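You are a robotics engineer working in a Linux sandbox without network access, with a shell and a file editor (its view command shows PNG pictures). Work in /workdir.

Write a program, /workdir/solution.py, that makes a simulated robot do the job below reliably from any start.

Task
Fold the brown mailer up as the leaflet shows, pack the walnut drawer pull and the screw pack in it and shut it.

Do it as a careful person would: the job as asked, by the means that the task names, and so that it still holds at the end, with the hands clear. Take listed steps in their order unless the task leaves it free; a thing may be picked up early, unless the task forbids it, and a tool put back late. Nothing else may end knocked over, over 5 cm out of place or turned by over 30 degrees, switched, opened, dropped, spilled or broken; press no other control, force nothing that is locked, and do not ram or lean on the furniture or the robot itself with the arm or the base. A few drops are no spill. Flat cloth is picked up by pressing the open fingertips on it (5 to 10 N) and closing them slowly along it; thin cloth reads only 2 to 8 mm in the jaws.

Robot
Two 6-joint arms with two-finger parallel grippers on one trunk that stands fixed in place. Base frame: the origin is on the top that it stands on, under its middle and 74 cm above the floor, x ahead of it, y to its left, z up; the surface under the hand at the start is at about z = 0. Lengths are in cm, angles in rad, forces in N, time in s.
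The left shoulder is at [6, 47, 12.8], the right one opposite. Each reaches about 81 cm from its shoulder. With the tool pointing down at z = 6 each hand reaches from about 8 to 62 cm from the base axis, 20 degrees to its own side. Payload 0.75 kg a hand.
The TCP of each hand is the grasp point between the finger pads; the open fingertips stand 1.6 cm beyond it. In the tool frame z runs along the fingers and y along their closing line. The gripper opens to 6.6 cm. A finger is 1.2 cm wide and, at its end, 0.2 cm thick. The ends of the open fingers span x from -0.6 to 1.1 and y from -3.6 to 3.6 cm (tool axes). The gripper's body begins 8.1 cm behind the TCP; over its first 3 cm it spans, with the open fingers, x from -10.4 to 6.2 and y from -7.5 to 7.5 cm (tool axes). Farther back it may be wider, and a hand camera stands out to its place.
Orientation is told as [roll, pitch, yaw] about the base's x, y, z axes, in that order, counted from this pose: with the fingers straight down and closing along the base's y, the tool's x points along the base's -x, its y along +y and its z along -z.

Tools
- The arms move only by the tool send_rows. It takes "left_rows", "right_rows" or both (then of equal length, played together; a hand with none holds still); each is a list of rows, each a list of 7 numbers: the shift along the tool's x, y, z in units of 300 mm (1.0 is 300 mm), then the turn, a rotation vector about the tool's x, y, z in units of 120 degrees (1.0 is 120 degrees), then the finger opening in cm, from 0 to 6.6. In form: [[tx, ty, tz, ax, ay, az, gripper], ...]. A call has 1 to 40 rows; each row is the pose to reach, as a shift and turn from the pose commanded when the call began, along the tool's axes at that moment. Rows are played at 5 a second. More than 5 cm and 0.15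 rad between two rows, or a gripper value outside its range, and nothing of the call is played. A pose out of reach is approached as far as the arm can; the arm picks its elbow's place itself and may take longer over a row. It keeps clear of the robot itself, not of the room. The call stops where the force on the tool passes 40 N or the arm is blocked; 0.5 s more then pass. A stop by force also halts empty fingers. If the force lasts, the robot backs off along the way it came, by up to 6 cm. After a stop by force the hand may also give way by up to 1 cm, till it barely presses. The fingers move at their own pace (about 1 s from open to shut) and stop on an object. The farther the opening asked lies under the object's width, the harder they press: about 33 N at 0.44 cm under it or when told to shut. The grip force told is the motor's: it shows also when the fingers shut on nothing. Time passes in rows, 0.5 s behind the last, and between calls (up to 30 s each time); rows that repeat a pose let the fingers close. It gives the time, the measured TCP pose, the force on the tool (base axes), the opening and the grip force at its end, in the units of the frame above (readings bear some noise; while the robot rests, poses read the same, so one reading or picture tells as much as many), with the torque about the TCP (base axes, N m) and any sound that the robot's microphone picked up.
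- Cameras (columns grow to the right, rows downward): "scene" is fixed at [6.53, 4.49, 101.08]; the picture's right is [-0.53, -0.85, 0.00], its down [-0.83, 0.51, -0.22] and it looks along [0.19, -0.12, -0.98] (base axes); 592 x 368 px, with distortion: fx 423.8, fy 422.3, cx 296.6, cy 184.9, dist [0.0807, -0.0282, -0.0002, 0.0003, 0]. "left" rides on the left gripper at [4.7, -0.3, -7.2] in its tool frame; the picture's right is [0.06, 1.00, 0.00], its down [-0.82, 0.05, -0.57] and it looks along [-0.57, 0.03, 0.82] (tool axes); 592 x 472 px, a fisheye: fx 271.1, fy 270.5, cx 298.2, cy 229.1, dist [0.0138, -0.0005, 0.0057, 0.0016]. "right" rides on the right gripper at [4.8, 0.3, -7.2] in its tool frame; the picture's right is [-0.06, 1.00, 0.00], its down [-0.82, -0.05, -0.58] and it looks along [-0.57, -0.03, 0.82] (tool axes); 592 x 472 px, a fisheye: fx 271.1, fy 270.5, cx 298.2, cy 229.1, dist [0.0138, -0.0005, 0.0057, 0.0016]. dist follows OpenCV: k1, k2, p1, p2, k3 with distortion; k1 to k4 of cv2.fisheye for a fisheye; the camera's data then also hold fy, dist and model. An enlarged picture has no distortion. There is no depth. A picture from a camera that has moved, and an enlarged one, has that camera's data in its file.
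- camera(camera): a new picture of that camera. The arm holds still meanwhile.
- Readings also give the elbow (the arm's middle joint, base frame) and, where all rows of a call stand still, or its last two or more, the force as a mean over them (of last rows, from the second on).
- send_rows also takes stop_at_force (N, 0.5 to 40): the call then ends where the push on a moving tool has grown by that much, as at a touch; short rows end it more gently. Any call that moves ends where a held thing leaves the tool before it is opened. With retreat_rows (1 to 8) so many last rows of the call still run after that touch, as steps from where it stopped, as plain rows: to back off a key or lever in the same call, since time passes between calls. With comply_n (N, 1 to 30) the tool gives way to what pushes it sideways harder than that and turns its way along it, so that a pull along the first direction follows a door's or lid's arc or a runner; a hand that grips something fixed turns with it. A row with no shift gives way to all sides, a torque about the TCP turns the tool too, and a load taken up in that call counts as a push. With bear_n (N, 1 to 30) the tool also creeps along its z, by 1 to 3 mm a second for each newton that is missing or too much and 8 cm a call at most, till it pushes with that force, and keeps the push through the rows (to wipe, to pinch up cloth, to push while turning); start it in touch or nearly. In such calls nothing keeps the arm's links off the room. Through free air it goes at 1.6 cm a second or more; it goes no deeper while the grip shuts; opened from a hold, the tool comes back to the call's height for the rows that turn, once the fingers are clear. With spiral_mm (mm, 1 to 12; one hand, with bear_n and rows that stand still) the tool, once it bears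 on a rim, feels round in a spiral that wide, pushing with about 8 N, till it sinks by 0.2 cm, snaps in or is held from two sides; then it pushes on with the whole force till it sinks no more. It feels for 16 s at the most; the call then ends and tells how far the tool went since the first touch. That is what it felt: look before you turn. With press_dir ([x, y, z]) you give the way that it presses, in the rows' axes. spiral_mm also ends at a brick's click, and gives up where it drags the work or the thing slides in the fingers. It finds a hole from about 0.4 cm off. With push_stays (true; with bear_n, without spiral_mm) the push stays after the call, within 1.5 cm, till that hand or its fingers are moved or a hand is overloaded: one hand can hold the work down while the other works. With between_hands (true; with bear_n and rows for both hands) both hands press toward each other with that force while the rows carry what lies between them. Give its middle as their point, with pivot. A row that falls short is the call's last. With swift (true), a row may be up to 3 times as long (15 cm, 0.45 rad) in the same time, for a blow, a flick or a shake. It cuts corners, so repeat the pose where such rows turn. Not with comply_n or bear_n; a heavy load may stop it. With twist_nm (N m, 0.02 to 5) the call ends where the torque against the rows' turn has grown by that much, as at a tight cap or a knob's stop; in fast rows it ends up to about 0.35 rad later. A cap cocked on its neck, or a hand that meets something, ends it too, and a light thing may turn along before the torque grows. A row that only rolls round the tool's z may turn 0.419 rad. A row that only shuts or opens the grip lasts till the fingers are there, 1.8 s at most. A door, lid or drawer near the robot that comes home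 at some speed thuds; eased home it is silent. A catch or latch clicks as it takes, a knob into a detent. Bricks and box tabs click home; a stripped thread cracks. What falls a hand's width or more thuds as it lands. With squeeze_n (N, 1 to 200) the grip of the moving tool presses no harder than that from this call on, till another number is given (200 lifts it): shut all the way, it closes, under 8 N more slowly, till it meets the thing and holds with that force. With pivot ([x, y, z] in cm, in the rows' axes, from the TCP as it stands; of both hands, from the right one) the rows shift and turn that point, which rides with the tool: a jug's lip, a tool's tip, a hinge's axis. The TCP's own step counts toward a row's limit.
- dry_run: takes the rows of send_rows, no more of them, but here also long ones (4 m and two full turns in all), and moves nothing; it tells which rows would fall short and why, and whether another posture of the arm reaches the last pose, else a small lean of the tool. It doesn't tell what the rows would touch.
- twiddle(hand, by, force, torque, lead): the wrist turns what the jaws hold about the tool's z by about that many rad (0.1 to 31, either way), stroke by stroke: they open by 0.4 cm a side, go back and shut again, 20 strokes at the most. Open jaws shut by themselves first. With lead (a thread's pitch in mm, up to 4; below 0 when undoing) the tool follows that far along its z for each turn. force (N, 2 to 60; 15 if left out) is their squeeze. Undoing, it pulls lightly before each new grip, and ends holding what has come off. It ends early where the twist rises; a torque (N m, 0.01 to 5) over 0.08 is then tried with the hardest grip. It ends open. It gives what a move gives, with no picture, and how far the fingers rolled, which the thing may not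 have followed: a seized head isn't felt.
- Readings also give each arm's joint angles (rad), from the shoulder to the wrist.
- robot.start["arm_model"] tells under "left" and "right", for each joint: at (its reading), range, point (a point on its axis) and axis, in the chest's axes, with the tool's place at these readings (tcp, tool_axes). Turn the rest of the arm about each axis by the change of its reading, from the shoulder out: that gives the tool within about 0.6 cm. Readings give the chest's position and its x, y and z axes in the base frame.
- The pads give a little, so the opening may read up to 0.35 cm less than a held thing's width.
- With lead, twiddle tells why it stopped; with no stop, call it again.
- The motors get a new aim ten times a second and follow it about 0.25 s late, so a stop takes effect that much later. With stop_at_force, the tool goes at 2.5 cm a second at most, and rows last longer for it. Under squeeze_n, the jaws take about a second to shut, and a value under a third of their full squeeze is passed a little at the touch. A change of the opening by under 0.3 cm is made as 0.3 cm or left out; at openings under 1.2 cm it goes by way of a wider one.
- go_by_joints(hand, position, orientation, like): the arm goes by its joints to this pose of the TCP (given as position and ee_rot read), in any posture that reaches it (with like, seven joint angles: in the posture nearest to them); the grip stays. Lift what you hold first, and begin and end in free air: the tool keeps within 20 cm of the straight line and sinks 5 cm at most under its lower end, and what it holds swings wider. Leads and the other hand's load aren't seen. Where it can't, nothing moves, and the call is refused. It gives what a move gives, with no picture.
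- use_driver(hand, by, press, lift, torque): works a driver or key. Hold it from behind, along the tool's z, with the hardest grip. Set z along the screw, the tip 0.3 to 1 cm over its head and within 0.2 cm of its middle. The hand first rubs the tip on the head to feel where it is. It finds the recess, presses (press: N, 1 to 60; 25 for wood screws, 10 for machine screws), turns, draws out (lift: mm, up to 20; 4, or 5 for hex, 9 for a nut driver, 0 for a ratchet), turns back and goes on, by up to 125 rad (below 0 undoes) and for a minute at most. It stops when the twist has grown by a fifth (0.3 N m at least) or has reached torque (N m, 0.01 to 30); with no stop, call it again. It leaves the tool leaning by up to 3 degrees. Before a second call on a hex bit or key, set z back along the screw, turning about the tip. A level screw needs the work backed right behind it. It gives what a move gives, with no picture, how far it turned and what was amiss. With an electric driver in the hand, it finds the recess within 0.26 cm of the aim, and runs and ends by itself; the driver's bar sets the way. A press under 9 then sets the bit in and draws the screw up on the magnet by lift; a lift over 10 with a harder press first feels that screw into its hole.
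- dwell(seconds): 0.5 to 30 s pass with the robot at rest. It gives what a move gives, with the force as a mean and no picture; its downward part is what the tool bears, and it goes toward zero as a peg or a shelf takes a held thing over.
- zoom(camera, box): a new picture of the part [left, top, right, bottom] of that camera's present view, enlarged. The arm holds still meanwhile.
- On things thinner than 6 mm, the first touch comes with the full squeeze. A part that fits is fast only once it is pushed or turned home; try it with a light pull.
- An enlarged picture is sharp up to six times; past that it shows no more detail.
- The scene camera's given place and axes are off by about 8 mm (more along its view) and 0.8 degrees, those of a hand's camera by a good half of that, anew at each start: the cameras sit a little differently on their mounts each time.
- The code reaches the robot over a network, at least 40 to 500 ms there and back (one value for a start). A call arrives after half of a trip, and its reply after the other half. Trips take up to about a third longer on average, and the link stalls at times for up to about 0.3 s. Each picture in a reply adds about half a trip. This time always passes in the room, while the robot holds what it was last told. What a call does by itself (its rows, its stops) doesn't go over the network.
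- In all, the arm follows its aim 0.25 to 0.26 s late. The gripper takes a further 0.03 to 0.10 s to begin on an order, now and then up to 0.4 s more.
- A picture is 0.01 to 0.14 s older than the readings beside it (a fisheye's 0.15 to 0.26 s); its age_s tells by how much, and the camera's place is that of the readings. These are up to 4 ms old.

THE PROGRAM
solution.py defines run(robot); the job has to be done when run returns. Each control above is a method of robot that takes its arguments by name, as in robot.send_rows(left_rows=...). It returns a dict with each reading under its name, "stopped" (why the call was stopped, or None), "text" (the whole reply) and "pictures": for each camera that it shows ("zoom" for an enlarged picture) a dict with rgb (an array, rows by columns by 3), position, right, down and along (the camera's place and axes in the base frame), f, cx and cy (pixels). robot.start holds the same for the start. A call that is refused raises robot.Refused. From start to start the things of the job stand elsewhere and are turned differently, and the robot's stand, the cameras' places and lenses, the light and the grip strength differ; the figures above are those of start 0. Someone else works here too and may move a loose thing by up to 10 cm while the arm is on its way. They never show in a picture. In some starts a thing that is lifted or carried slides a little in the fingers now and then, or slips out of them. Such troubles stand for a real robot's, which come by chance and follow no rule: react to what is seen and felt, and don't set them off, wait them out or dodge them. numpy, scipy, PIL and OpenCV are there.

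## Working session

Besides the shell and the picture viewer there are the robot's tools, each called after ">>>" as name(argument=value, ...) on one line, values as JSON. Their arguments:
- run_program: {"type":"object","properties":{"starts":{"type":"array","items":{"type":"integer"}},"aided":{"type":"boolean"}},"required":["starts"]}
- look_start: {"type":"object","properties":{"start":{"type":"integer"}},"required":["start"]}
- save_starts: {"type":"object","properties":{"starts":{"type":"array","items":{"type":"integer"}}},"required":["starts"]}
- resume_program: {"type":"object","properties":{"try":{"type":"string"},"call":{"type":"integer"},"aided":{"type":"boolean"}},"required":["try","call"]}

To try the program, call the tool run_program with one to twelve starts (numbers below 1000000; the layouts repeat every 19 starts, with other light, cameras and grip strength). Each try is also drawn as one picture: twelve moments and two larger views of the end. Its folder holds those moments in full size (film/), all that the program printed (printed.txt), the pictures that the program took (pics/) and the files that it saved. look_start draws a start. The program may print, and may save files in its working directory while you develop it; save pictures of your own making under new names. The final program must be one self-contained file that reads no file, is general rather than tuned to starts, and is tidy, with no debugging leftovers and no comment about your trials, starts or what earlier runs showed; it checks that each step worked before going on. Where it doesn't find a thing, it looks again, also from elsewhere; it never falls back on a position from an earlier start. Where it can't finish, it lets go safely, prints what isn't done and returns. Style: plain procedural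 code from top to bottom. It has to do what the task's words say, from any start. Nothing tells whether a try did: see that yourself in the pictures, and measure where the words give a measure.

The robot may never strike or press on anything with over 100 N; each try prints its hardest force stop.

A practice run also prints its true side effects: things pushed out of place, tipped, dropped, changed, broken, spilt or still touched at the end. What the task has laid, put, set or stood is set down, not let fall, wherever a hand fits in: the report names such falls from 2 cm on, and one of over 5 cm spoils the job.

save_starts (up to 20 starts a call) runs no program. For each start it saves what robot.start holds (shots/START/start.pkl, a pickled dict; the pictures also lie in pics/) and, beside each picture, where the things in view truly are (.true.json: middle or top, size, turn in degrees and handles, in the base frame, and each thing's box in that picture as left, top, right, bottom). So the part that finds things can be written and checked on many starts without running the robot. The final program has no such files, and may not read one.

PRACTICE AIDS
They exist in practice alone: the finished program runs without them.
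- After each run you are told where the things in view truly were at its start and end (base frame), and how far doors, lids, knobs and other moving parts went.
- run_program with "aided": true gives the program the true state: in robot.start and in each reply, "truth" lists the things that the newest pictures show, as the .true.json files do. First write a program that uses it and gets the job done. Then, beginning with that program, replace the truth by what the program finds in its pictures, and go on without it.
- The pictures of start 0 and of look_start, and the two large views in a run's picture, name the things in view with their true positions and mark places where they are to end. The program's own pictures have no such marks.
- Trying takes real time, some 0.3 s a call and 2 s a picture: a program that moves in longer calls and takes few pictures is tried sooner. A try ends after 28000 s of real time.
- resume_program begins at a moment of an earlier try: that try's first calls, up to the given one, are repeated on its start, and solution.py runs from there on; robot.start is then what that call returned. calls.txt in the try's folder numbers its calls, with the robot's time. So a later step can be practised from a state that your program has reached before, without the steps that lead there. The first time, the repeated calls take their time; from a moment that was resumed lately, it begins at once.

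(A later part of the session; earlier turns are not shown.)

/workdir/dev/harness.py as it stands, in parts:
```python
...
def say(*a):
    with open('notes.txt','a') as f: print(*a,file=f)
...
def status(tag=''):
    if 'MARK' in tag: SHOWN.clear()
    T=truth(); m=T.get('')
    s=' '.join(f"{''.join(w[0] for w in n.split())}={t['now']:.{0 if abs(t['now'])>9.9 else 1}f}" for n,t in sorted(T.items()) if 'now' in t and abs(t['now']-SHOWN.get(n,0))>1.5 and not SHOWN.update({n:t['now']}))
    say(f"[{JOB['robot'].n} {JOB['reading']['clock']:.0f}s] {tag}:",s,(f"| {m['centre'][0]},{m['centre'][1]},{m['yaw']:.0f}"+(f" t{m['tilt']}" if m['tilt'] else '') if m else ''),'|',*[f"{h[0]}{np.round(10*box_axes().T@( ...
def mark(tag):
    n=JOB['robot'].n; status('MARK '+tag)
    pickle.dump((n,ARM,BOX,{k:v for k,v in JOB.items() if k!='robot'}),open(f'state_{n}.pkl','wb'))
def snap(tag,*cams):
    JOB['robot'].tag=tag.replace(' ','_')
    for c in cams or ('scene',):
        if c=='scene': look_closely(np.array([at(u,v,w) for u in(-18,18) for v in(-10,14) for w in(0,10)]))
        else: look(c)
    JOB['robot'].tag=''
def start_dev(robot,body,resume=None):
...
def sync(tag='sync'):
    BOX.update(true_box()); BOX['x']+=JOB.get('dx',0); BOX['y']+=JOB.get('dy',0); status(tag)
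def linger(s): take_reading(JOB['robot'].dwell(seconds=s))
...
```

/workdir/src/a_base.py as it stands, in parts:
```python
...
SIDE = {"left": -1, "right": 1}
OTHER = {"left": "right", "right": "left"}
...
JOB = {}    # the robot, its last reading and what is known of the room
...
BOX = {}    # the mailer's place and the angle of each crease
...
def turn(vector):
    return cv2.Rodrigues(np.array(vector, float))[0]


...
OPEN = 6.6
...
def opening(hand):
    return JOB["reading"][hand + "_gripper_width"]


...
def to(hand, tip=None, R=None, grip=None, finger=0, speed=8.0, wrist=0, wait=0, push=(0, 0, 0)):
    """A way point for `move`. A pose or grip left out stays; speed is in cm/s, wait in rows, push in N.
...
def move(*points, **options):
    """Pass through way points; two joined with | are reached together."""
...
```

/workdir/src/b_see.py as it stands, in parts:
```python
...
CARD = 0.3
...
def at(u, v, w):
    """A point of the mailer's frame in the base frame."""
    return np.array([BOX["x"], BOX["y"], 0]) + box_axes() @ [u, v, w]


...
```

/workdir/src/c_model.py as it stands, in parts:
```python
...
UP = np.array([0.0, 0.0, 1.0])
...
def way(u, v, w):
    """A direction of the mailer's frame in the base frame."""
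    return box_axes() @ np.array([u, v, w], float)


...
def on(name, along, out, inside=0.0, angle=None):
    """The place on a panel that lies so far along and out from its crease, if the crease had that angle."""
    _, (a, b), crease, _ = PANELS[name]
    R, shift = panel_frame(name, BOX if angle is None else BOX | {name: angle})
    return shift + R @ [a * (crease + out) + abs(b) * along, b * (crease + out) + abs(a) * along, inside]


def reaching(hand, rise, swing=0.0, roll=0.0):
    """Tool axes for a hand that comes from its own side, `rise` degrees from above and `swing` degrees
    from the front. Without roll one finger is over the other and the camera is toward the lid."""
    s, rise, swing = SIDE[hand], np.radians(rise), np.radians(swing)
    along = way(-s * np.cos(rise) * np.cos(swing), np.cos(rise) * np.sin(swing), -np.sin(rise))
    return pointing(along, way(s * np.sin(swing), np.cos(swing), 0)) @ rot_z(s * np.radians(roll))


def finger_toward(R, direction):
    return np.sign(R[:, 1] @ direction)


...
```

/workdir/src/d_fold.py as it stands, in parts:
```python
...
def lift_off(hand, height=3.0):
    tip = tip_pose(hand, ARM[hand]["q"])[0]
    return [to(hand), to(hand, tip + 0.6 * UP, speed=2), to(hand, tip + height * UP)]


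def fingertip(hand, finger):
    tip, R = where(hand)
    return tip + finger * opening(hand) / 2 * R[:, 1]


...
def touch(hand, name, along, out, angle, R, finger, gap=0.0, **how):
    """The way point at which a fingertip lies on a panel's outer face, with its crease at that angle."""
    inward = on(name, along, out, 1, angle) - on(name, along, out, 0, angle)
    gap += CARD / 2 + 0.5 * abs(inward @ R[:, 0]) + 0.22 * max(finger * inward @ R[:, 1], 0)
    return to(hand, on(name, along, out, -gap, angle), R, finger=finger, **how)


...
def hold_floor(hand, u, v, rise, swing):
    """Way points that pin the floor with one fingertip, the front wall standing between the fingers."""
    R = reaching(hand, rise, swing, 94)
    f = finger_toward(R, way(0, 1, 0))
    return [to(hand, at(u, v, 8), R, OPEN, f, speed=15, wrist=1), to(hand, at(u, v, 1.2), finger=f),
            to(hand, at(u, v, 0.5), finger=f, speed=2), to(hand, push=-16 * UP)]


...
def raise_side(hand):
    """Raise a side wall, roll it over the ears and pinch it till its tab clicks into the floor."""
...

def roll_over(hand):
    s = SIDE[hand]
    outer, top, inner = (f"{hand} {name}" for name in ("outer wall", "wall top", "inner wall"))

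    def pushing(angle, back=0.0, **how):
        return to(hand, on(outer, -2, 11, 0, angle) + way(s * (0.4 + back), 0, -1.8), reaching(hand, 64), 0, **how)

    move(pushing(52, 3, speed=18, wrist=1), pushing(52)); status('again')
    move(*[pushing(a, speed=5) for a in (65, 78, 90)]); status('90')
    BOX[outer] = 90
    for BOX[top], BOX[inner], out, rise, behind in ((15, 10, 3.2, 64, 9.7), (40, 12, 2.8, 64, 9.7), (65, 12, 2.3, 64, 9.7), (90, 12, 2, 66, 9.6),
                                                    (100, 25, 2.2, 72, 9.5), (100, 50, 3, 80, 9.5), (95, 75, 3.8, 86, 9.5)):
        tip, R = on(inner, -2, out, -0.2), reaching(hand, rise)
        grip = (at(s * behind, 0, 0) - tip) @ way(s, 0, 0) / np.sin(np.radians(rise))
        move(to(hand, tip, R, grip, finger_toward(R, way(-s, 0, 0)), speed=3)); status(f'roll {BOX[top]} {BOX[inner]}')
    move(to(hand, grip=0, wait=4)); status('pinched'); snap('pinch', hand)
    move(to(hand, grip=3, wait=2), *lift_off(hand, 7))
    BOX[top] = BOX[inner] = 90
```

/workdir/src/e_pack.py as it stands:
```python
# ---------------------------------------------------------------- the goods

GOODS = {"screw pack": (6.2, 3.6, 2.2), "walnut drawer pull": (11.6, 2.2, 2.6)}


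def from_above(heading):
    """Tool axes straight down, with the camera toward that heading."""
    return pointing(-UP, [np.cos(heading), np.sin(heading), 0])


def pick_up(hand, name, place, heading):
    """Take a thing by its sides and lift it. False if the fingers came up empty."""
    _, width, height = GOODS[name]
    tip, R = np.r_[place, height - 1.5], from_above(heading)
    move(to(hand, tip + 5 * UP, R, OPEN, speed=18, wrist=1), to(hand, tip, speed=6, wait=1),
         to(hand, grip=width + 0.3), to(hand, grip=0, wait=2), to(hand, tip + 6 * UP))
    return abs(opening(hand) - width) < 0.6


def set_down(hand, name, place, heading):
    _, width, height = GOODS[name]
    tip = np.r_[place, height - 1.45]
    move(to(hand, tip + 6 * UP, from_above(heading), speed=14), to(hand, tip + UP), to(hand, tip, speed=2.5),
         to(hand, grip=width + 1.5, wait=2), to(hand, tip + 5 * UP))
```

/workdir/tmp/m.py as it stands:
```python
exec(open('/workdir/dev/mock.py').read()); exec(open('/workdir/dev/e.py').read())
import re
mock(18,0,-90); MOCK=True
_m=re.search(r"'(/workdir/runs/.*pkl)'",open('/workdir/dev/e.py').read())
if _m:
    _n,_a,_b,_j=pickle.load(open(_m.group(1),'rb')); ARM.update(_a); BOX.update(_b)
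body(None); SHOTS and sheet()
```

```bash
cd /workdir; python3 - <<'E'
s=open('src/d_fold.py').read()
a=s.index("    for BOX[top], BOX[inner], out, rise, behind in")
s=s[:a]+'''
    def rolling(out, rise, behind):
        tip, R = on(inner, -2, out, -0.2), reaching(hand, rise)
        grip = (at(s * behind, 0, 0) - tip) @ way(s, 0, 0) / np.sin(np.radians(rise))
        return to(hand, tip, R, grip, finger_toward(R, way(-s, 0, 0)), speed=3)

    for BOX[top], BOX[inner], *how in ((15, 10, 3.2, 64, 9.7), (40, 12, 2.8, 64, 9.7), (65, 12, 2.3, 64, 9.7), (90, 12, 2, 66, 9.6),
                                       (100, 25, 2.2, 72, 9.5), (95, 50, 2.5, 80, 9.5)):
        move(rolling(*how)); status(f'roll {BOX[top]} {BOX[inner]}')
    out = np.linalg.norm(fingertip(hand, finger_toward(reaching(hand, 80), way(-s, 0, 0))) - on(inner, -2, 0)); say('out', out)
    for BOX[top], BOX[inner], rise in ((80, 82, 84), (78, 98, 86)):
        move(rolling(out, rise, 9.5)); status(f'roll {BOX[top]} {BOX[inner]}')
    move(to(hand, grip=0, wait=4)); status('pinched'); snap('pinch', hand)
    for rise in (78, 100, 86):
        if JOB["heard"] == heard:
            move(to(hand, R=reaching(hand, rise), wait=2)); status(f'tilt {rise}')
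    move(to(hand, grip=3, wait=2), *lift_off(hand, 7))
    BOX[top] = BOX[inner] = 90


'''
s=s.replace('''def roll_over(hand):
    s = SIDE[hand]
''','''def roll_over(hand):
    s, heard = SIDE[hand], JOB["heard"]
''')
open('src/d_fold.py','w').write(s)
E
cat > dev/e.py <<'E'
L,Rr='left','right'
def body(robot):
    roll_over(Rr); move(*lift_off(L,8)); sync(); snap('end',Rr,'scene'); mark('right')
def run(robot): start_dev(robot,body,'/workdir/runs/038_start7/state_176.pkl')
E
python3 tmp/m.py; ./mk dev/e.py
```

```text
again: 4.6s [-0.5  0.7  1.4] [ 0.3  0.6 -2.3]  | l.fin+/f-0.0 r.fin-/riw-0.1
90: 1.8s [-0.5  0.7  1.4] [ 0.2  0.7 -2.1]  | l.fin+/f-0.0
roll 15 10: 0.4s [-0.5  0.7  1.4] [ 0.2  0.6 -2.1]  | l.fin+/f-0.0
roll 40 12: 0.6s [-0.5  0.7  1.4] [ 0.3  0.6 -2.1]  | l.fin+/f-0.0
roll 65 12: 0.6s [-0.5  0.7  1.4] [ 0.3  0.5 -2.1]  | l.fin+/f-0.0
roll 90 12: 0.4s [-0.5  0.7  1.4] [ 0.3  0.5 -2.1]  | l.fin+/f-0.0
roll 100 25: 0.4s [-0.5  0.7  1.4] [ 0.2  0.7 -2. ]  | l.fin+/f-0.0
roll 95 50: 0.4s [-0.5  0.7  1.4] [ 0.1  0.8 -1.9]  | l.fin+/f-0.0
out 2.5079872407968886
roll 80 82: 0.2s [-0.5  0.7  1.4] [ 0.   0.9 -1.9] hands=3.83 | l.fin+/f-0.0
roll 78 98: 0.2s [-0.5  0.7  1.4] [ 0.   1.  -1.9] hands=3.77 | l.fin+/f-0.0
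pinched: 1.0s [-0.5  0.7  1.4] [ 0.   1.  -1.9] hands=3.77 | l.fin+/f-0.0 r.fin-/rfe-0.1 r.fin-/rwt-0.3 r.fin-/riw-0.4 r.fin+/rfe-0.2 r.fin+/row-0.4 r.fin+/rwt-0.2
tilt 78: 0.8s [-0.5  0.7  1.4] [ 0.1  0.8 -1.9]  | l.fin+/f-0.0 r.fin-/rfe-0.3 r.fin-/row-0.0 r.fin-/rwt-0.6 r.fin-/riw-0.6 r.fin+/rfe-0.2 r.fin+/row-0.4
tilt 100: 1.2s [-0.5  0.7  1.4] [-0.   1.3 -1.8] rpole=3.32 hands=2.27 | l.fin+/f-0.0 r.fin-/rfe-0.1 r.fin-/riw-0.3 r.fin+/rfe-0.4 r.fin+/row-0.5 r.fin+/rwt-0.5 r.fin+/riw-0.1
tilt 86: 1.0s [-0.5  0.7  1.4] [ 0.   1.  -1.9] rpole=4.08 hands=2.64 | l.fin+/f-0.0 r.fin-/rfe-0.1 r.fin-/rwt-0.3 r.fin-/riw-0.4 r.fin+/rfe-0.2 r.fin+/row-0.4 r.fin+/rwt-0.2
right: 4.2s [-0.4  1.   1.3] [ 0.   1.2 -1.8] hands=3.67 |
```

>>> resume_program(try="038_start7", call=176, aided=true)

```text
start 7: the program ran to its end; ended at 474 s after 18 calls; force stops 0; side effects: none; picture: runs/039_start7/film.png
truly, at the start (base frame, cm): brown mailer middle [22.4, 2.1, 0.2], turned -79.0 degrees; walnut drawer pull middle [21.8, -26.9, 1.3], turned -45.0 degrees; brown mailer inside top [22.8, 2.2, 0.3], turned -79.0 degrees; screw pack middle [35.0, -23.5, 1.1], turned -108.0 degrees; brown mailer lid middle [37.6, 4.9, 0.2], turned to -0.0 degrees (shut 90.0, open 0.0); brown mailer back wall middle [30.1, 3.5, 0.2], turned to -0.0 degrees (shut 90.0, open 0.0); brown mailer right lid wing middle [39.5, -5.0, 0.2], turned to 0.0 degrees (shut 90.0, open 0.0); brown mailer right back ear middle [32.0, -7.5, 0.2], turned to 0.0 degrees (shut 90.0, open 0.0); brown mailer tuck flap middle [44.7, 6.3, 0.2], turned to -0.0 degrees (shut 90.0, open 0.0); brown mailer left lid wing middle [35.8, 14.9, 0.2], turned to 0.0 degrees (shut 90.0, open 0.0);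 brown mailer left back ear middle [27.9, 14.5, 0.2], turned to 0.0 degrees (shut 90.0, open 0.0); brown mailer right outer wall middle [24.6, -9.7, 0.2], turned to -0.0 degrees (shut 90.0, open 0.0); brown mailer right wall top middle [25.2, -12.7, 0.2], turned to -0.0 degrees (shut 90.0, open 0.0); brown mailer left outer wall middle [20.2, 13.9, 0.2], turned to -0.0 degrees (shut 90.0, open 0.0); brown mailer right inner wall middle [25.7, -15.5, 0.2], turned to 0.0 degrees (shut 90.0, open 0.0); mailer leaflet middle [61.2, 6.6, 13.3], turned -93.0 degrees
truly, at the end (base frame, cm): brown mailer middle [17.4, 1.2, 0.2], turned -90.0 degrees; walnut drawer pull middle [31.4, -45.1, 1.3], turned 0.0 degrees; brown mailer inside top [17.8, 1.2, 0.3], turned -90.0 degrees; screw pack middle [38.8, -37.1, 1.1], turned -160.0 degrees; brown mailer right wall top middle [17.4, -7.9, 5.5], turned to 79.6 degrees (shut 90.0, open 0.0); brown mailer right lid wing middle [22.7, -8.9, 10.5], turned to 6.1 degrees (shut 90.0, open 0.0); brown mailer left front ear middle [14.3, 10.1, 2.7], turned to 89.9 degrees (shut 90.0, open 0.0); brown mailer right inner wall middle [17.4, -7.5, 3.0], turned to 99.5 degrees (shut 90.0, open 0.0); brown mailer right front ear middle [14.4, -7.9, 2.7], turned to 89.4 degrees (shut 90.0, open 0.0); brown mailer right outer wall middle [17.4, -8.2, 2.8], turned to 89.5 degrees (shut 90.0, open 0.0); brown mailer front wall middle [12.2, 1.1, 2.8], turned to 88.1 degrees (shut 90.0, open 0.0); brown mailer right back ear middle [20.4, -7.8, 2.7], turned to 89.4 degrees (shut 90.0, open 0.0); brown mailer left lid wing middle [22.7, 11.3, 10.5], turned to 0.8 degrees (shut 90.0, open 0.0); brown mailer left back ear middle [20.4, 10.1, 2.7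], turned to 90.6 degrees (shut 90.0, open 0.0); brown mailer lid middle [22.8, 1.2, 10.4], turned to 1.0 degrees (shut 90.0, open 0.0); brown mailer left outer wall middle [17.3, 13.2, 0.2], turned to 0.6 degrees (shut 90.0, open 0.0)
truly, parts that move: brown mailer lid turns from 90 (shut) to 0 (open) degrees: -0 at the start, -0.1 to 1.4 on the way, 1 at the end; brown mailer back wall turns from 90 (shut) to 0 (open) degrees: -0 at the start, -0 to 84 on the way, 83.9 at the end; brown mailer right lid wing turns from 90 (shut) to 0 (open) degrees: 0 at the start, 0 to 6.1 on the way, 6.1 at the end; brown mailer right back ear turns from 90 (shut) to 0 (open) degrees: 0 at the start, 0 to 95.9 on the way, 89.4 at the end; brown mailer tuck flap turns from 90 (shut) to 0 (open) degrees: -0 at the start, -0 to 0.2 on the way, 0.2 at the end; brown mailer left lid wing turns from 90 (shut) to 0 (open) degrees: 0 at the start, 0 to 0.8 on the way, 0.8 at the end; brown mailer left back ear turns from 90 (shut) to 0 (open) degrees: 0 at the start, 0 to 90.7 on the way, 90.6 at the end; brown mailer right outer wall turns from 90 (shut) to 0 (open) degrees: -0 at the start, -0 to 91 on the way, 89.5 at the end
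```

```bash
cd /workdir; ./see 3 500
```

```text
runs/039_start7
[177 449s] again: fw=84 lbe=91 lfe=90 rbe=92 rfe=91 rlw=6.1 row=49 | 17.4,1.0,-90 | l[-1  0 -1] r[ 1 -1 -1]
[178 452s] 90: riw=3.3 row=85 rwt=3.8 | 17.4,1.0,-90 | l[-1  0 -1] r[ 1  0 -1]
[179 453s] roll 15 10: riw=9.4 row=91 rwt=12 | 17.4,1.0,-90 | l[-1  0 -1] r[2 1 0]
[180 454s] roll 40 12: rbe=96 rfe=98 riw=13 rwt=35 | 17.4,1.0,-90 | l[-1  0 -1] r[-1  1  2]
[181 455s] roll 65 12: rbe=92 rfe=91 row=88 rwt=62 | 17.4,1.0,-90 | l[-1  0 -1] r[-2  1  3]
[182 456s] roll 90 12: riw=10 rwt=85 | 17.4,1.0,-90 | l[-1  0 -1] r[-2  1  2]
[183 457s] roll 100 25: bw=83 rbe=95 riw=27 row=91 rwt=88 | 17.4,1.0,-90 | l[-1  0 -1] r[-2  1  4]
  ! 184 stopped in row 2 (right hand): the held thing left the tool; the commanded pose is now the measured one
[184 459s] roll 95 50: rfe=96 riw=50 | 17.4,1.0,-90 | l[0 0 0] r[0 0 0]
out 2.380118905238631
  ! 185 stopped in row 2 (right hand): the held thing left the tool; the commanded pose is now the measured one
[185 461s] roll 80 82: rbe=92 rfe=92 riw=67 rwt=91 | 17.4,1.0,-90 | l[0 0 0] r[0 0 0]
[186 462s] roll 78 98: rbe=89 rfe=89 riw=71 row=89 | 17.4,1.0,-90 | l[0 0 0] r[-3  1  2]g1.50
[187 464s] pinched:  | 17.4,1.0,-90 | l[0 0 0] r[-3  1  2]g1.45
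[189 466s] tilt 78: riw=105 rwt=70 | 17.4,1.0,-90 | l[0 0 0] r[-1  2  4]g1.10
  ! 190 heard: click
[190 468s] tilt 100: riw=101 row=90 rwt=80 | 17.4,1.1,-90 | l[ 1 -1  0] r[-1  2  1]g0.99
[192 474s] sync: fw=88 | 17.4,1.2,-90 | l[-1  1 -3] r[ 0  0 -1]
[194 474s] MARK right: fw=88 lbe=91 lfe=90 rbe=89 rfe=89 riw=100 rlw=6.1 row=90 rwt=80 | 17.4,1.2,-90 | l[-1  1 -3] r[ 0  0 -1]
```

```bash
cd /workdir; python3 - <<'E'
s=open('src/d_fold.py').read()
a=s.index("    for BOX[top], BOX[inner], *how in")
s=s[:a]+'''    for BOX[top], BOX[inner], *how in ((15, 10, 3.2, 64, 9.7), (40, 12, 2.8, 64, 9.7), (65, 12, 2.3, 64, 9.7), (90, 12, 2, 66, 9.6),
                                       (100, 25, 2.2, 72, 9.5), (95, 50, 2.5, 78, 9.5), (80, 82, 2.3, 80, 9.5)):
        move(rolling(*how)); status(f'roll {BOX[top]} {BOX[inner]}')
    for rise in (68, 92, 66, 99):
        if JOB["heard"] == heard:
            move(to(hand, at(9 * s, -2, 3.25 if rise < 80 else 3.1), reaching(hand, rise), 0, wait=2)); status(f'tilt {rise}')
    move(to(hand, R=reaching(hand, 86), grip=3, wait=2), *lift_off(hand, 7))
    BOX[top] = BOX[inner] = 90


'''
open('src/d_fold.py','w').write(s)
E
cat > dev/e.py <<'E'
L,Rr='left','right'
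def body(robot):
    raise_side(L); roll_over(L); move(*lift_off(Rr,8)); sync(); snap('end',L,'scene'); mark('left')
def run(robot): start_dev(robot,body,'/workdir/runs/039_start7/state_194.pkl')
E
python3 tmp/m.py; ./mk dev/e.py
```

```text
pinch: 11.2s [ 0.7 -0.4  1.1] [ 0.1  0.8 -0.2] lq5=0.10 llim=0.08 rpole=3.15 hands=3.09 | r.fin-/fw-0.1 r.fin+/fw-0.1
tipped: 0.8s [ 0.5 -0.6  1.3] [ 0.4  1.  -0.5] llim=0.06 rpole=3.89 |
in: 1.0s [ 1.  -0.7  1.2] [ 0.4  1.  -0.5] llim=0.07 |
let down: 2.6s [ 1.  -0.7  1.2] [ 0.1  0.9 -0.2] llim=0.13 rpole=3.37 |
60: 5.4s [ 1.2 -0.6  0.8] [ 0.5  0.8 -1.4] llim=0.13 rpole=3.54 |
100: 5.0s [ 0.8 -0.6  1. ] [ 0.5  0.8 -1.4]  |
raised: 2.0s [ 1.6 -0.7  0.5] [ 0.5  0.8 -1.4]  |
again: 3.6s [-0.3  0.6  2.3] [ 0.5  0.8 -1.4] lq5=0.11 |
90: 1.8s [-0.2  0.6  2.1] [ 0.5  0.8 -1.4]  |
roll 15 10: 0.4s [-0.2  0.6  2.1] [ 0.5  0.8 -1.4]  | l.fin+/liw-0.1
roll 40 12: 0.6s [-0.3  0.6  2.1] [ 0.5  0.8 -1.4]  |
roll 65 12: 0.6s [-0.3  0.5  2.1] [ 0.5  0.8 -1.4]  |
roll 90 12: 0.4s [-0.3  0.5  2.1] [ 0.5  0.8 -1.4]  |
roll 100 25: 0.4s [-0.2  0.6  2. ] [ 0.5  0.8 -1.4]  |
roll 95 50: 0.2s [-0.1  0.8  1.9] [ 0.5  0.8 -1.4]  |
roll 80 82: 0.2s [-0.1  0.8  1.9] [ 0.5  0.8 -1.4]  |
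tilt 68: 0.8s [-0.2  0.5  2.1] [ 0.5  0.8 -1.4]  | l.fin-/lfe-0.1 l.fin-/low-0.3 l.fin+/lfe-0.4 l.fin+/low-0.5 l.fin+/lwt-0.5 l.fin+/liw-0.1
tilt 92: 1.2s [0.  1.1 1.8] [ 0.5  0.8 -1.4] hands=3.16 | l.fin-/lfe-0.1 l.fin-/low-0.4 l.fin-/lwt-0.3 l.fin+/lfe-0.1 l.fin+/lwt-0.2 l.fin+/liw-0.4
tilt 66: 1.2s [-0.3  0.5  2.1] [ 0.5  0.8 -1.4]  | l.fin-/lfe-0.1 l.fin-/low-0.3 l.fin+/lfe-0.3 l.fin+/low-0.6 l.fin+/lwt-0.6
tilt 99: 1.4s [0.  1.2 1.8] [ 0.5  0.8 -1.4] lpole=4.87 hands=2.48 | l.fin-/lfe-0.3 l.fin-/low-0.6 l.fin-/lwt-0.6 l.fin+/lfe-0.1 l.fin+/liw-0.4
left: 4.2s [-0.   1.1  1.8] [ 0.4  1.  -1.3] hands=2.83 |
```

>>> resume_program(try="039_start7", call=194, aided=true)

```text
start 7: the program ran to its end; ended at 542 s after 31 calls; force stops 0; side effects: none; picture: runs/040_start7/film.png
truly, at the start (base frame, cm): brown mailer middle [22.4, 2.1, 0.2], turned -79.0 degrees; walnut drawer pull middle [21.8, -26.9, 1.3], turned -45.0 degrees; brown mailer inside top [22.8, 2.2, 0.3], turned -79.0 degrees; screw pack middle [35.0, -23.5, 1.1], turned -108.0 degrees; brown mailer lid middle [37.6, 4.9, 0.2], turned to -0.0 degrees (shut 90.0, open 0.0); brown mailer back wall middle [30.1, 3.5, 0.2], turned to -0.0 degrees (shut 90.0, open 0.0); brown mailer right lid wing middle [39.5, -5.0, 0.2], turned to 0.0 degrees (shut 90.0, open 0.0); brown mailer right back ear middle [32.0, -7.5, 0.2], turned to 0.0 degrees (shut 90.0, open 0.0); brown mailer tuck flap middle [44.7, 6.3, 0.2], turned to -0.0 degrees (shut 90.0, open 0.0); brown mailer left lid wing middle [35.8, 14.9, 0.2], turned to 0.0 degrees (shut 90.0, open 0.0); brown mailer left back ear middle [27.9, 14.5, 0.2], turned to 0.0 degrees (shut 90.0, open 0.0); brown mailer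 right outer wall middle [24.6, -9.7, 0.2], turned to -0.0 degrees (shut 90.0, open 0.0); brown mailer right wall top middle [25.2, -12.7, 0.2], turned to -0.0 degrees (shut 90.0, open 0.0); brown mailer left outer wall middle [20.2, 13.9, 0.2], turned to -0.0 degrees (shut 90.0, open 0.0); brown mailer right inner wall middle [25.7, -15.5, 0.2], turned to 0.0 degrees (shut 90.0, open 0.0); mailer leaflet middle [61.2, 6.6, 13.3], turned -93.0 degrees
truly, at the end (base frame, cm): brown mailer middle [17.6, 0.8, 0.2], turned -91.0 degrees; walnut drawer pull middle [31.4, -45.1, 1.3], turned 0.0 degrees; brown mailer inside top [18.0, 0.8, 0.3], turned -91.0 degrees; screw pack middle [38.8, -37.1, 1.1], turned -160.0 degrees; brown mailer left wall top middle [17.7, 9.8, 5.5], turned to 85.3 degrees (shut 90.0, open 0.0); brown mailer right wall top middle [17.5, -8.2, 5.5], turned to 79.7 degrees (shut 90.0, open 0.0); brown mailer left lid wing middle [22.9, 10.9, 10.5], turned to 0.8 degrees (shut 90.0, open 0.0); brown mailer right front ear middle [14.6, -8.2, 2.7], turned to 89.4 degrees (shut 90.0, open 0.0); brown mailer right inner wall middle [17.5, -7.8, 3.0], turned to 99.4 degrees (shut 90.0, open 0.0); brown mailer right outer wall middle [17.5, -8.6, 2.8], turned to 89.6 degrees (shut 90.0, open 0.0); brown mailer left inner wall middle [17.6, 9.4, 2.9], turned to 93.9 degrees (shut 90.0, open 0.0); brown mailer left outer wall middle [17.7, 10.2, 2.8], turned to 89.5 degrees (shut 90.0, open 0.0); brown mailer right lid wing middle [22.5, -9.4, 10.5], turned to 6.2 degrees (shut 90.0, open 0.0); brown mailer front wall middle [12.4, 0.8, 2.8], turned to 89.7 degrees (shut 90.0, open 0.0); brown mailer left back ear middle [20.6, 9.8, 2.7], turned to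 89.4 degrees (shut 90.0, open 0.0); brown mailer right back ear middle [20.4, -8.2, 2.7], turned to 89.4 degrees (shut 90.0, open 0.0)
truly, parts that move: brown mailer lid turns from 90 (shut) to 0 (open) degrees: -0 at the start, -0 to 1 on the way, 0.9 at the end; brown mailer back wall turns from 90 (shut) to 0 (open) degrees: -0 at the start, -0 to 88.4 on the way, 88.4 at the end; brown mailer right lid wing turns from 90 (shut) to 0 (open) degrees: 0 at the start, 0 to 6.2 on the way, 6.2 at the end; brown mailer right back ear turns from 90 (shut) to 0 (open) degrees: 0 at the start, 0 to 95.9 on the way, 89.4 at the end; brown mailer tuck flap turns from 90 (shut) to 0 (open) degrees: -0 at the start, -0 to 0.2 on the way, 0.2 at the end; brown mailer left lid wing turns from 90 (shut) to 0 (open) degrees: 0 at the start, 0 to 0.8 on the way, 0.8 at the end; brown mailer left back ear turns from 90 (shut) to 0 (open) degrees: 0 at the start, 0 to 90.7 on the way, 89.4 at the end; brown mailer right outer wall turns from 90 (shut) to 0 (open) degrees: -0 at the start, -0 to 91 on the way, 89.6 at the end
```

```bash
cd /workdir; ./see 3 500
```

```text
runs/040_start7
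[198 490s] pinch: bw=88 fw=89 lfe=90 rbe=89 rfe=89 riw=100 row=90 rwt=80 | 17.4,1.1,-90 | l[ 0 -1 -1] r[ 1 -1 -3]g0.22
[199 491s] tipped:  | 17.8,1.1,-90 t13 | l[ 1 -1  1] r[ 1  1 -3]g0.22
[201 493s] in: lbe=91 | 17.7,1.2,-90 t13 | l[-1 -1 -1] r[ 1  1 -3]g0.22
[202 497s] let down: low=3.4 lwt=1.6 | 17.4,1.1,-91 t1 | l[ 0  0 -1] r[ 1  0 -2]
[202 497s] sync:  | 17.4,1.1,-91 t1 | l[ 0  0 -1] r[ 1  0 -2]
[203 502s] sync: liw=2.1 low=5.8 | 17.5,0.9,-91 | l[1 2 1] r[ 1  1 -1]
[204 504s] 60: liw=6.5 low=52 lwt=7.6 | 17.5,0.9,-91 | l[-2  0 -2] r[ 1  1 -1]
[205 510s] 100: liw=9.0 low=90 lwt=11 | 17.5,0.9,-91 | l[ 0  1 -2] r[ 1  1 -1]
[206 512s] down: liw=1.4 low=49 lwt=1.4 rlw=6.1 | 17.5,0.9,-91 | l[ 1  1 -1] r[ 1  1 -1]
[206 512s] MARK raised: bw=88 fw=90 low=49 rbe=89 rfe=89 riw=99 rlw=6.1 row=90 rwt=80 | 17.5,0.9,-91 | l[ 1  1 -1] r[ 1  1 -1]
[209 519s] again: lbe=91 lfe=90 | 17.5,0.9,-91 | l[0 0 0] r[ 1  1 -1]
[210 521s] 90: liw=2.8 low=85 lwt=3.3 | 17.5,0.9,-91 | l[-1  0 -2] r[ 1  1 -1]
[211 522s] roll 15 10: liw=9.4 low=90 lwt=12 | 17.5,0.9,-91 | l[-1  1 -1] r[ 1  1 -1]
[212 523s] roll 40 12: liw=13 lwt=34 | 17.5,0.9,-91 | l[1 1 2] r[ 1  1 -1]
[213 524s] roll 65 12: low=89 lwt=59 | 17.5,0.9,-91 | l[2 1 4] r[ 1  1 -1]
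[214 526s] roll 90 12: liw=10 low=86 lwt=88 | 17.5,0.9,-91 | l[1 1 2] r[ 1  1 -1]
[215 526s] roll 100 25: liw=17 low=88 lwt=98 | 17.5,0.9,-91 | l[2 1 3] r[ 1  1 -1]
  ! 216 stopped in row 1 (left hand): the held thing left the tool; the commanded pose is now the measured one
[216 528s] roll 95 50: liw=40 | 17.5,0.9,-91 | l[0 0 0] r[0 0 0]
[217 529s] roll 80 82: liw=58 low=90 | 17.5,0.9,-91 | l[2 1 2] r[0 0 0]
[218 531s] tilt 68: liw=96 lwt=75 | 17.5,0.9,-91 | l[4 1 4]g1.43 r[0 0 0]
[219 532s] tilt 92: liw=98 lwt=73 | 17.5,1.0,-91 | l[3 1 4]g1.17 r[-1  0  0]
[220 535s] tilt 66: liw=132 lwt=31 | 17.5,0.9,-91 t1 | l[4 1 5]g1.41 r[-1  0  1]
  ! 221 heard: click
[221 537s] tilt 99: liw=94 lwt=87 | 17.5,1.0,-91 | l[1 1 2]g0.97 r[-1  0  1]
[223 542s] sync:  | 17.6,0.8,-91 | l[0 1 0] r[ 1  0 -2]
[225 542s] MARK left: fw=90 lbe=89 lfe=89 liw=94 low=90 lwt=85 rfe=89 riw=99 rlw=6.2 row=90 rwt=80 | 17.6,0.8,-91 | l[0 1 0] r[ 1  0 -2]
```

View /workdir/tmp/a.png

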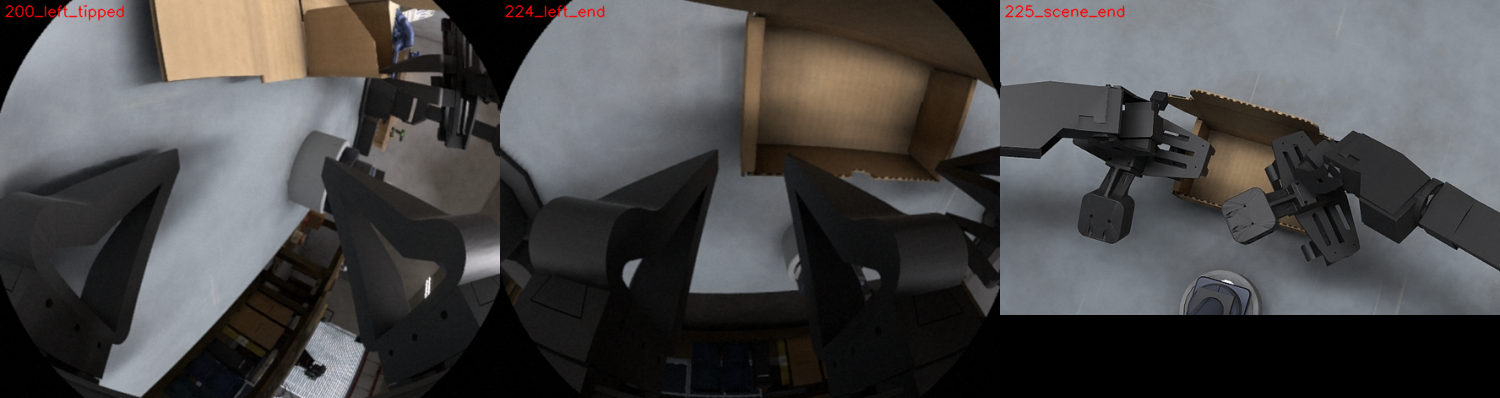

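```bash
cd /workdir; cat >> src/d_fold.py <<'E'
def tilted(R, angle):
    """Tool axes leaned toward the mailer's front by that many degrees."""
    return turn(np.radians(angle) * way(1, 0, 0)) @ R


def crease_lid(hand):
    """Take the tuck flap and fold it, leaning the lid back out of the way of the packing."""
    s = SIDE[hand]

    def flap_at(lid, flap, out=2.6, **how):
        BOX.update({"lid": lid, "tuck flap": flap})
        return to(hand, on("tuck flap", 4 * s, out), tilted(reaching(hand, 62, 0, 90), BOX["back wall"] - 90 + lid + flap), **how)

    move(flap_at(0, 0, 7, grip=5, speed=18, wrist=1), flap_at(0, 0), flap_at(0, 0, grip=0, wait=2)); status('flap'); snap('flap', hand)
    move(flap_at(-15, 25), flap_at(-30, 50), flap_at(-40, 78), flap_at(-48, 110, wait=15)); status('bent'); snap('bent', hand)
    move(flap_at(-36, 80), flap_at(-24, 52), flap_at(-24, 52, grip=4, wait=2), flap_at(-24, 52, 7)); status('off')


def fold_wing(hand):
    """Sweep a lid wing inward with one finger, then pinch it against the lid so that it stays square."""
    name = hand + " lid wing"

    def finger_at(out, inside, height, swing=0, grip=3.6, **how):
        R = tilted(reaching(hand, 22, -swing, 90), BOX["back wall"] - 90 + BOX["lid"])
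        return to(hand, on(name, 10.45 + height, out, inside, 0), R, grip, finger_toward(R, way(0, -1, 0)), **how)

    move(finger_at(6, -2.5, 4, 15, speed=18, wrist=-1), finger_at(3, -1.2, 3.7, 15)); status('ready'); snap('ready', hand)
    move(finger_at(2.3, 2.4, 3.7, 8, speed=5)); status('p1')
    move(finger_at(0.5, 3.2, 3.9, speed=5)); status('p2')
    move(finger_at(-2, 3, 4.8, speed=5)); status('p3')
    move(finger_at(-2, 0.7, 4.8, grip=0.9, speed=4, wait=50)); status('p4'); snap(name, hand)
    move(finger_at(-2, 3, 4.8, speed=4, wait=2), finger_at(7, 3, 4.8))
    BOX[name] = 97


E
cat >> src/e_pack.py <<'E'
def stow(hand, name, u, v, lean):
    """Set a thing down in the mailer. The hand leans to the front to keep clear of the lid."""
    _, width, height = GOODS[name]
    R = tilted(reaching(hand, 90, 0, 90), lean)
    tip = at(u, v, CARD + 0.05 + width / 2 * np.sin(np.radians(lean))) - (height - 1.5) * R[:, 2]
    above = tip + way(0, -0.3 * (v + 1.2), 6.5)
    move(to(hand, above + way(SIDE[hand] * 14, -1, 3), R, speed=12), to(hand, above + way(0, -1, 1), speed=12), to(hand, above)); status('above'); snap('above', hand)
    move(to(hand, tip + UP, speed=5), to(hand, tip, speed=2.5)); status('down'); snap('down', hand)
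    move(to(hand, grip=width + 0.6, wait=3)); status('open')
    move(to(hand, above, speed=5), to(hand, above + way(SIDE[hand] * 14, -1, 3))); status('out')


def shut_lid(hand):
    """Lead the tuck flap in behind the front wall with one finger, then press the lid down with the other."""
    s, holder = SIDE[hand], OTHER[hand]
    rim = at(-9.3 * s, -0.8, 5.7)
    move(to(holder, rim + way(-2 * s, 0, 3), reaching(holder, 68, 0, 90), 6, speed=18, wrist=1), to(holder, rim + 0.5 * UP), to(holder, rim, speed=2),
         to(holder, push=-16 * UP)); status('rim')

    def leading(lid, flap, lean, gap=0.0, **how):
        BOX.update({"lid": lid, "tuck flap": flap})
        R = tilted(reaching(hand, 66, 0, 90), lean)
        return touch(hand, "tuck flap", 3.5 * s, 2.7, flap, R, finger_toward(R, way(0, -1, 0)), gap, **how)

    def pressing(lid, lean, **how):
        BOX["lid"] = lid
        R = tilted(reaching(hand, 66, 0, 90), lean)
        return touch(hand, "lid", 3.5 * s, 6.3, lid, R, finger_toward(R, way(0, 1, 0)), **how)

    lid, flap = BOX["lid"], BOX["tuck flap"]
    move(leading(lid, flap, -8, 2.5, grip=OPEN, speed=18, wrist=1), leading(lid, flap, -8, speed=4)); status('touch'); snap('touch', hand)
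    for k in ((0, 72, -3), (20, 88, 4), (38, 103, 10), (52, 112, 16), (62, 113, 20), (69, 108, 20)):
        move(leading(*k, speed=4)); status(f'lead {k}')
    snap('entry', hand)
    move(leading(69, 108, 20, grip=4.1)); status('both')
    move(pressing(70, 20, grip=OPEN, wait=1)); status('over')
    for k in ((76, 16), (83, 12), (90, 10)):
        move(pressing(*k, speed=2)); status(f'press {k}')
    move(to(hand, push=-8 * UP, wait=50)); status('pressed'); snap('pressed', hand)
    move(*lift_off(hand, 6), *lift_off(holder, 6)); status('off')


E
cat > dev/e.py <<'E'
L,Rr='left','right'
def body(robot):
    move(*hold_floor(Rr,4.8,-2.5,67,-45)); sync()
    crease_lid(L); sync(); mark('creased')
    fold_wing(L); sync()
    move(*lift_off(Rr,8),to(Rr,at(20,0,12)),*hold_floor(L,-4.8,-2.5,67,-45)); sync(); status('swap')
    fold_wing(Rr); move(*lift_off(L,8),to(L,at(-20,0,12))); sync(); snap('wings','scene'); mark('wings')
    for n,p,h,u,v,lean in(('screw pack',(39.1,-37.0),200,2.5,2.5,20),('walnut drawer pull',(31.7,-45.0),180,0,-1.3,2)):
        say(pick_up(Rr,n,p,np.radians(h)),opening(Rr)); stow(Rr,n,u,v,lean)
    snap('packed','scene'); sync(); mark('packed')
    shut_lid(Rr); snap('end',Rr,'scene'); linger(10); status('end')
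def run(robot): start_dev(robot,body,'/workdir/runs/040_start7/state_225.pkl')
E
python3 tmp/m.py; ./mk dev/e.py
```

```text
flap: 7.6s [-0.3  1.   0.6] [ 0.5  0.8 -1.4] hands=3.81 | l.fin-/tf-0.1 l.fin+/tf-0.1
bent: 5.6s [ 1.7  0.7 -0.8] [ 0.5  0.8 -1.4] hands=1.98 | l.fin-/tf-0.1 l.fin+/tf-0.1
off: 3.4s [0.3 0.8 0.3] [ 0.5  0.8 -1.4] hands=2.76 |
creased: 0.0s [0.3 0.8 0.3] [ 0.5  0.8 -1.4]  |
ready: 7.8s [ 1.6 -1.3 -1.1] [ 0.5  0.8 -1.4] lq5=0.15 |
p1: 0.8s [ 1.5 -1.2 -1.1] [ 0.5  0.8 -1.4]  |
p2: 0.4s [ 1.4 -1.  -1.1] [ 0.5  0.8 -1.4]  |
p3: 0.6s [ 1.4 -1.  -1.2] [ 0.5  0.8 -1.4]  |
p4: 10.6s [ 1.4 -1.  -1.2] [ 0.5  0.8 -1.4]  |
swap: 14.0s [-0.5  0.8  1.5] [ 0.4  1.2 -1.5] lq5=0.00 | l.rail/llw0.2
ready: 9.4s [-0.5  0.8  1.5] [-1.6 -1.3  1. ] rq5=0.00 | l.rail/llw0.2
p1: 0.8s [-0.5  0.8  1.5] [-1.4 -1.1  1.1]  | l.rail/llw0.2
p2: 0.4s [-0.5  0.8  1.5] [-1.3 -1.   1.1]  | l.rail/llw0.2
p3: 0.6s [-0.5  0.8  1.5] [-1.3 -0.9  1.2]  | l.rail/llw0.2
p4: 10.6s [-0.5  0.8  1.5] [-1.3 -0.9  1.2]  | l.rail/llw0.2
wings: 5.8s [-0.4  1.2  1.6] [-1.5 -1.1  1.1]  |
False 0.0
above: 13.6s [-0.4  1.2  1.6] [-0.4  1.2  0. ] rq5=0.03 rpole=4.65 rleaf=0.59 |
down: 1.6s [-0.4  1.2  1.6] [-0.4  1.1  0.1]  |
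open: 1.4s [-0.4  1.2  1.6] [-0.4  1.1  0.1]  |
out: 3.2s [-0.4  1.2  1.6] [-0.4  1.2  0. ]  |
False 0.0
above: 11.0s [-0.4  1.2  1.6] [-0.   1.3 -0.2] hands=3.81 |
down: 1.6s [-0.4  1.2  1.6] [-0.   1.2 -0.2]  |
open: 1.2s [-0.4  1.2  1.6] [-0.   1.2 -0.2]  |
out: 3.2s [-0.4  1.2  1.6] [-0.   1.2 -0.2] hands=3.81 |
packed: 0.0s [-0.4  1.2  1.6] [-0.   1.2 -0.2]  |
rim: 2.6s [-0.2  0.6  0.6] [-0.   1.2 -0.2]  |
touch: 2.8s [-0.2  0.6  0.6] [ 0.4  1.2 -0.7]  |
lead (0, 72, -3): 1.4s [-0.2  0.6  0.6] [ 0.3  1.1 -0.6]  |
lead (20, 88, 4): 1.2s [-0.2  0.6  0.6] [ 0.1  0.9 -0.4]  |
lead (38, 103, 10): 1.0s [-0.2  0.6  0.6] [-0.1  0.8 -0.2] hands=3.22 | r.fin+/tf-0.0
lead (52, 112, 16): 0.6s [-0.2  0.6  0.6] [-0.3  0.7 -0. ] hands=2.43 |
lead (62, 113, 20): 0.4s [-0.2  0.6  0.6] [-0.5  0.7  0.1] hands=2.04 |
lead (69, 108, 20): 0.4s [-0.2  0.6  0.6] [-0.5  0.6  0.2] hands=1.81 |
both: 0.4s [-0.2  0.6  0.6] [-0.5  0.6  0.2] rpole=4.40 hands=2.06 | r.fin-/l-0.0
over: 0.6s [-0.2  0.6  0.6] [-0.5  0.6  0.3] rpole=3.52 hands=2.87 |
press (76, 16): 0.4s [-0.2  0.6  0.6] [-0.4  0.6  0.2] rpole=3.57 hands=2.68 |
press (83, 12): 0.4s [-0.2  0.6  0.6] [-0.3  0.6  0.1] rpole=3.70 hands=1.93 |
press (90, 10): 0.4s [-0.2  0.6  0.6] [-0.2  0.6  0. ] rpole=3.84 hands=1.45 |
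pressed: 10.2s [-0.2  0.6  0.6] [-0.2  0.6  0. ] rpole=3.89 hands=1.45 |
off: 3.0s [-0.2  0.8  0.5] [-0.2  0.8 -0. ] rpole=3.89 hands=1.45 |
end: 0.0s [-0.2  0.8  0.5] [-0.2  0.8 -0. ] rpole=3.89 hands=1.45 |
```

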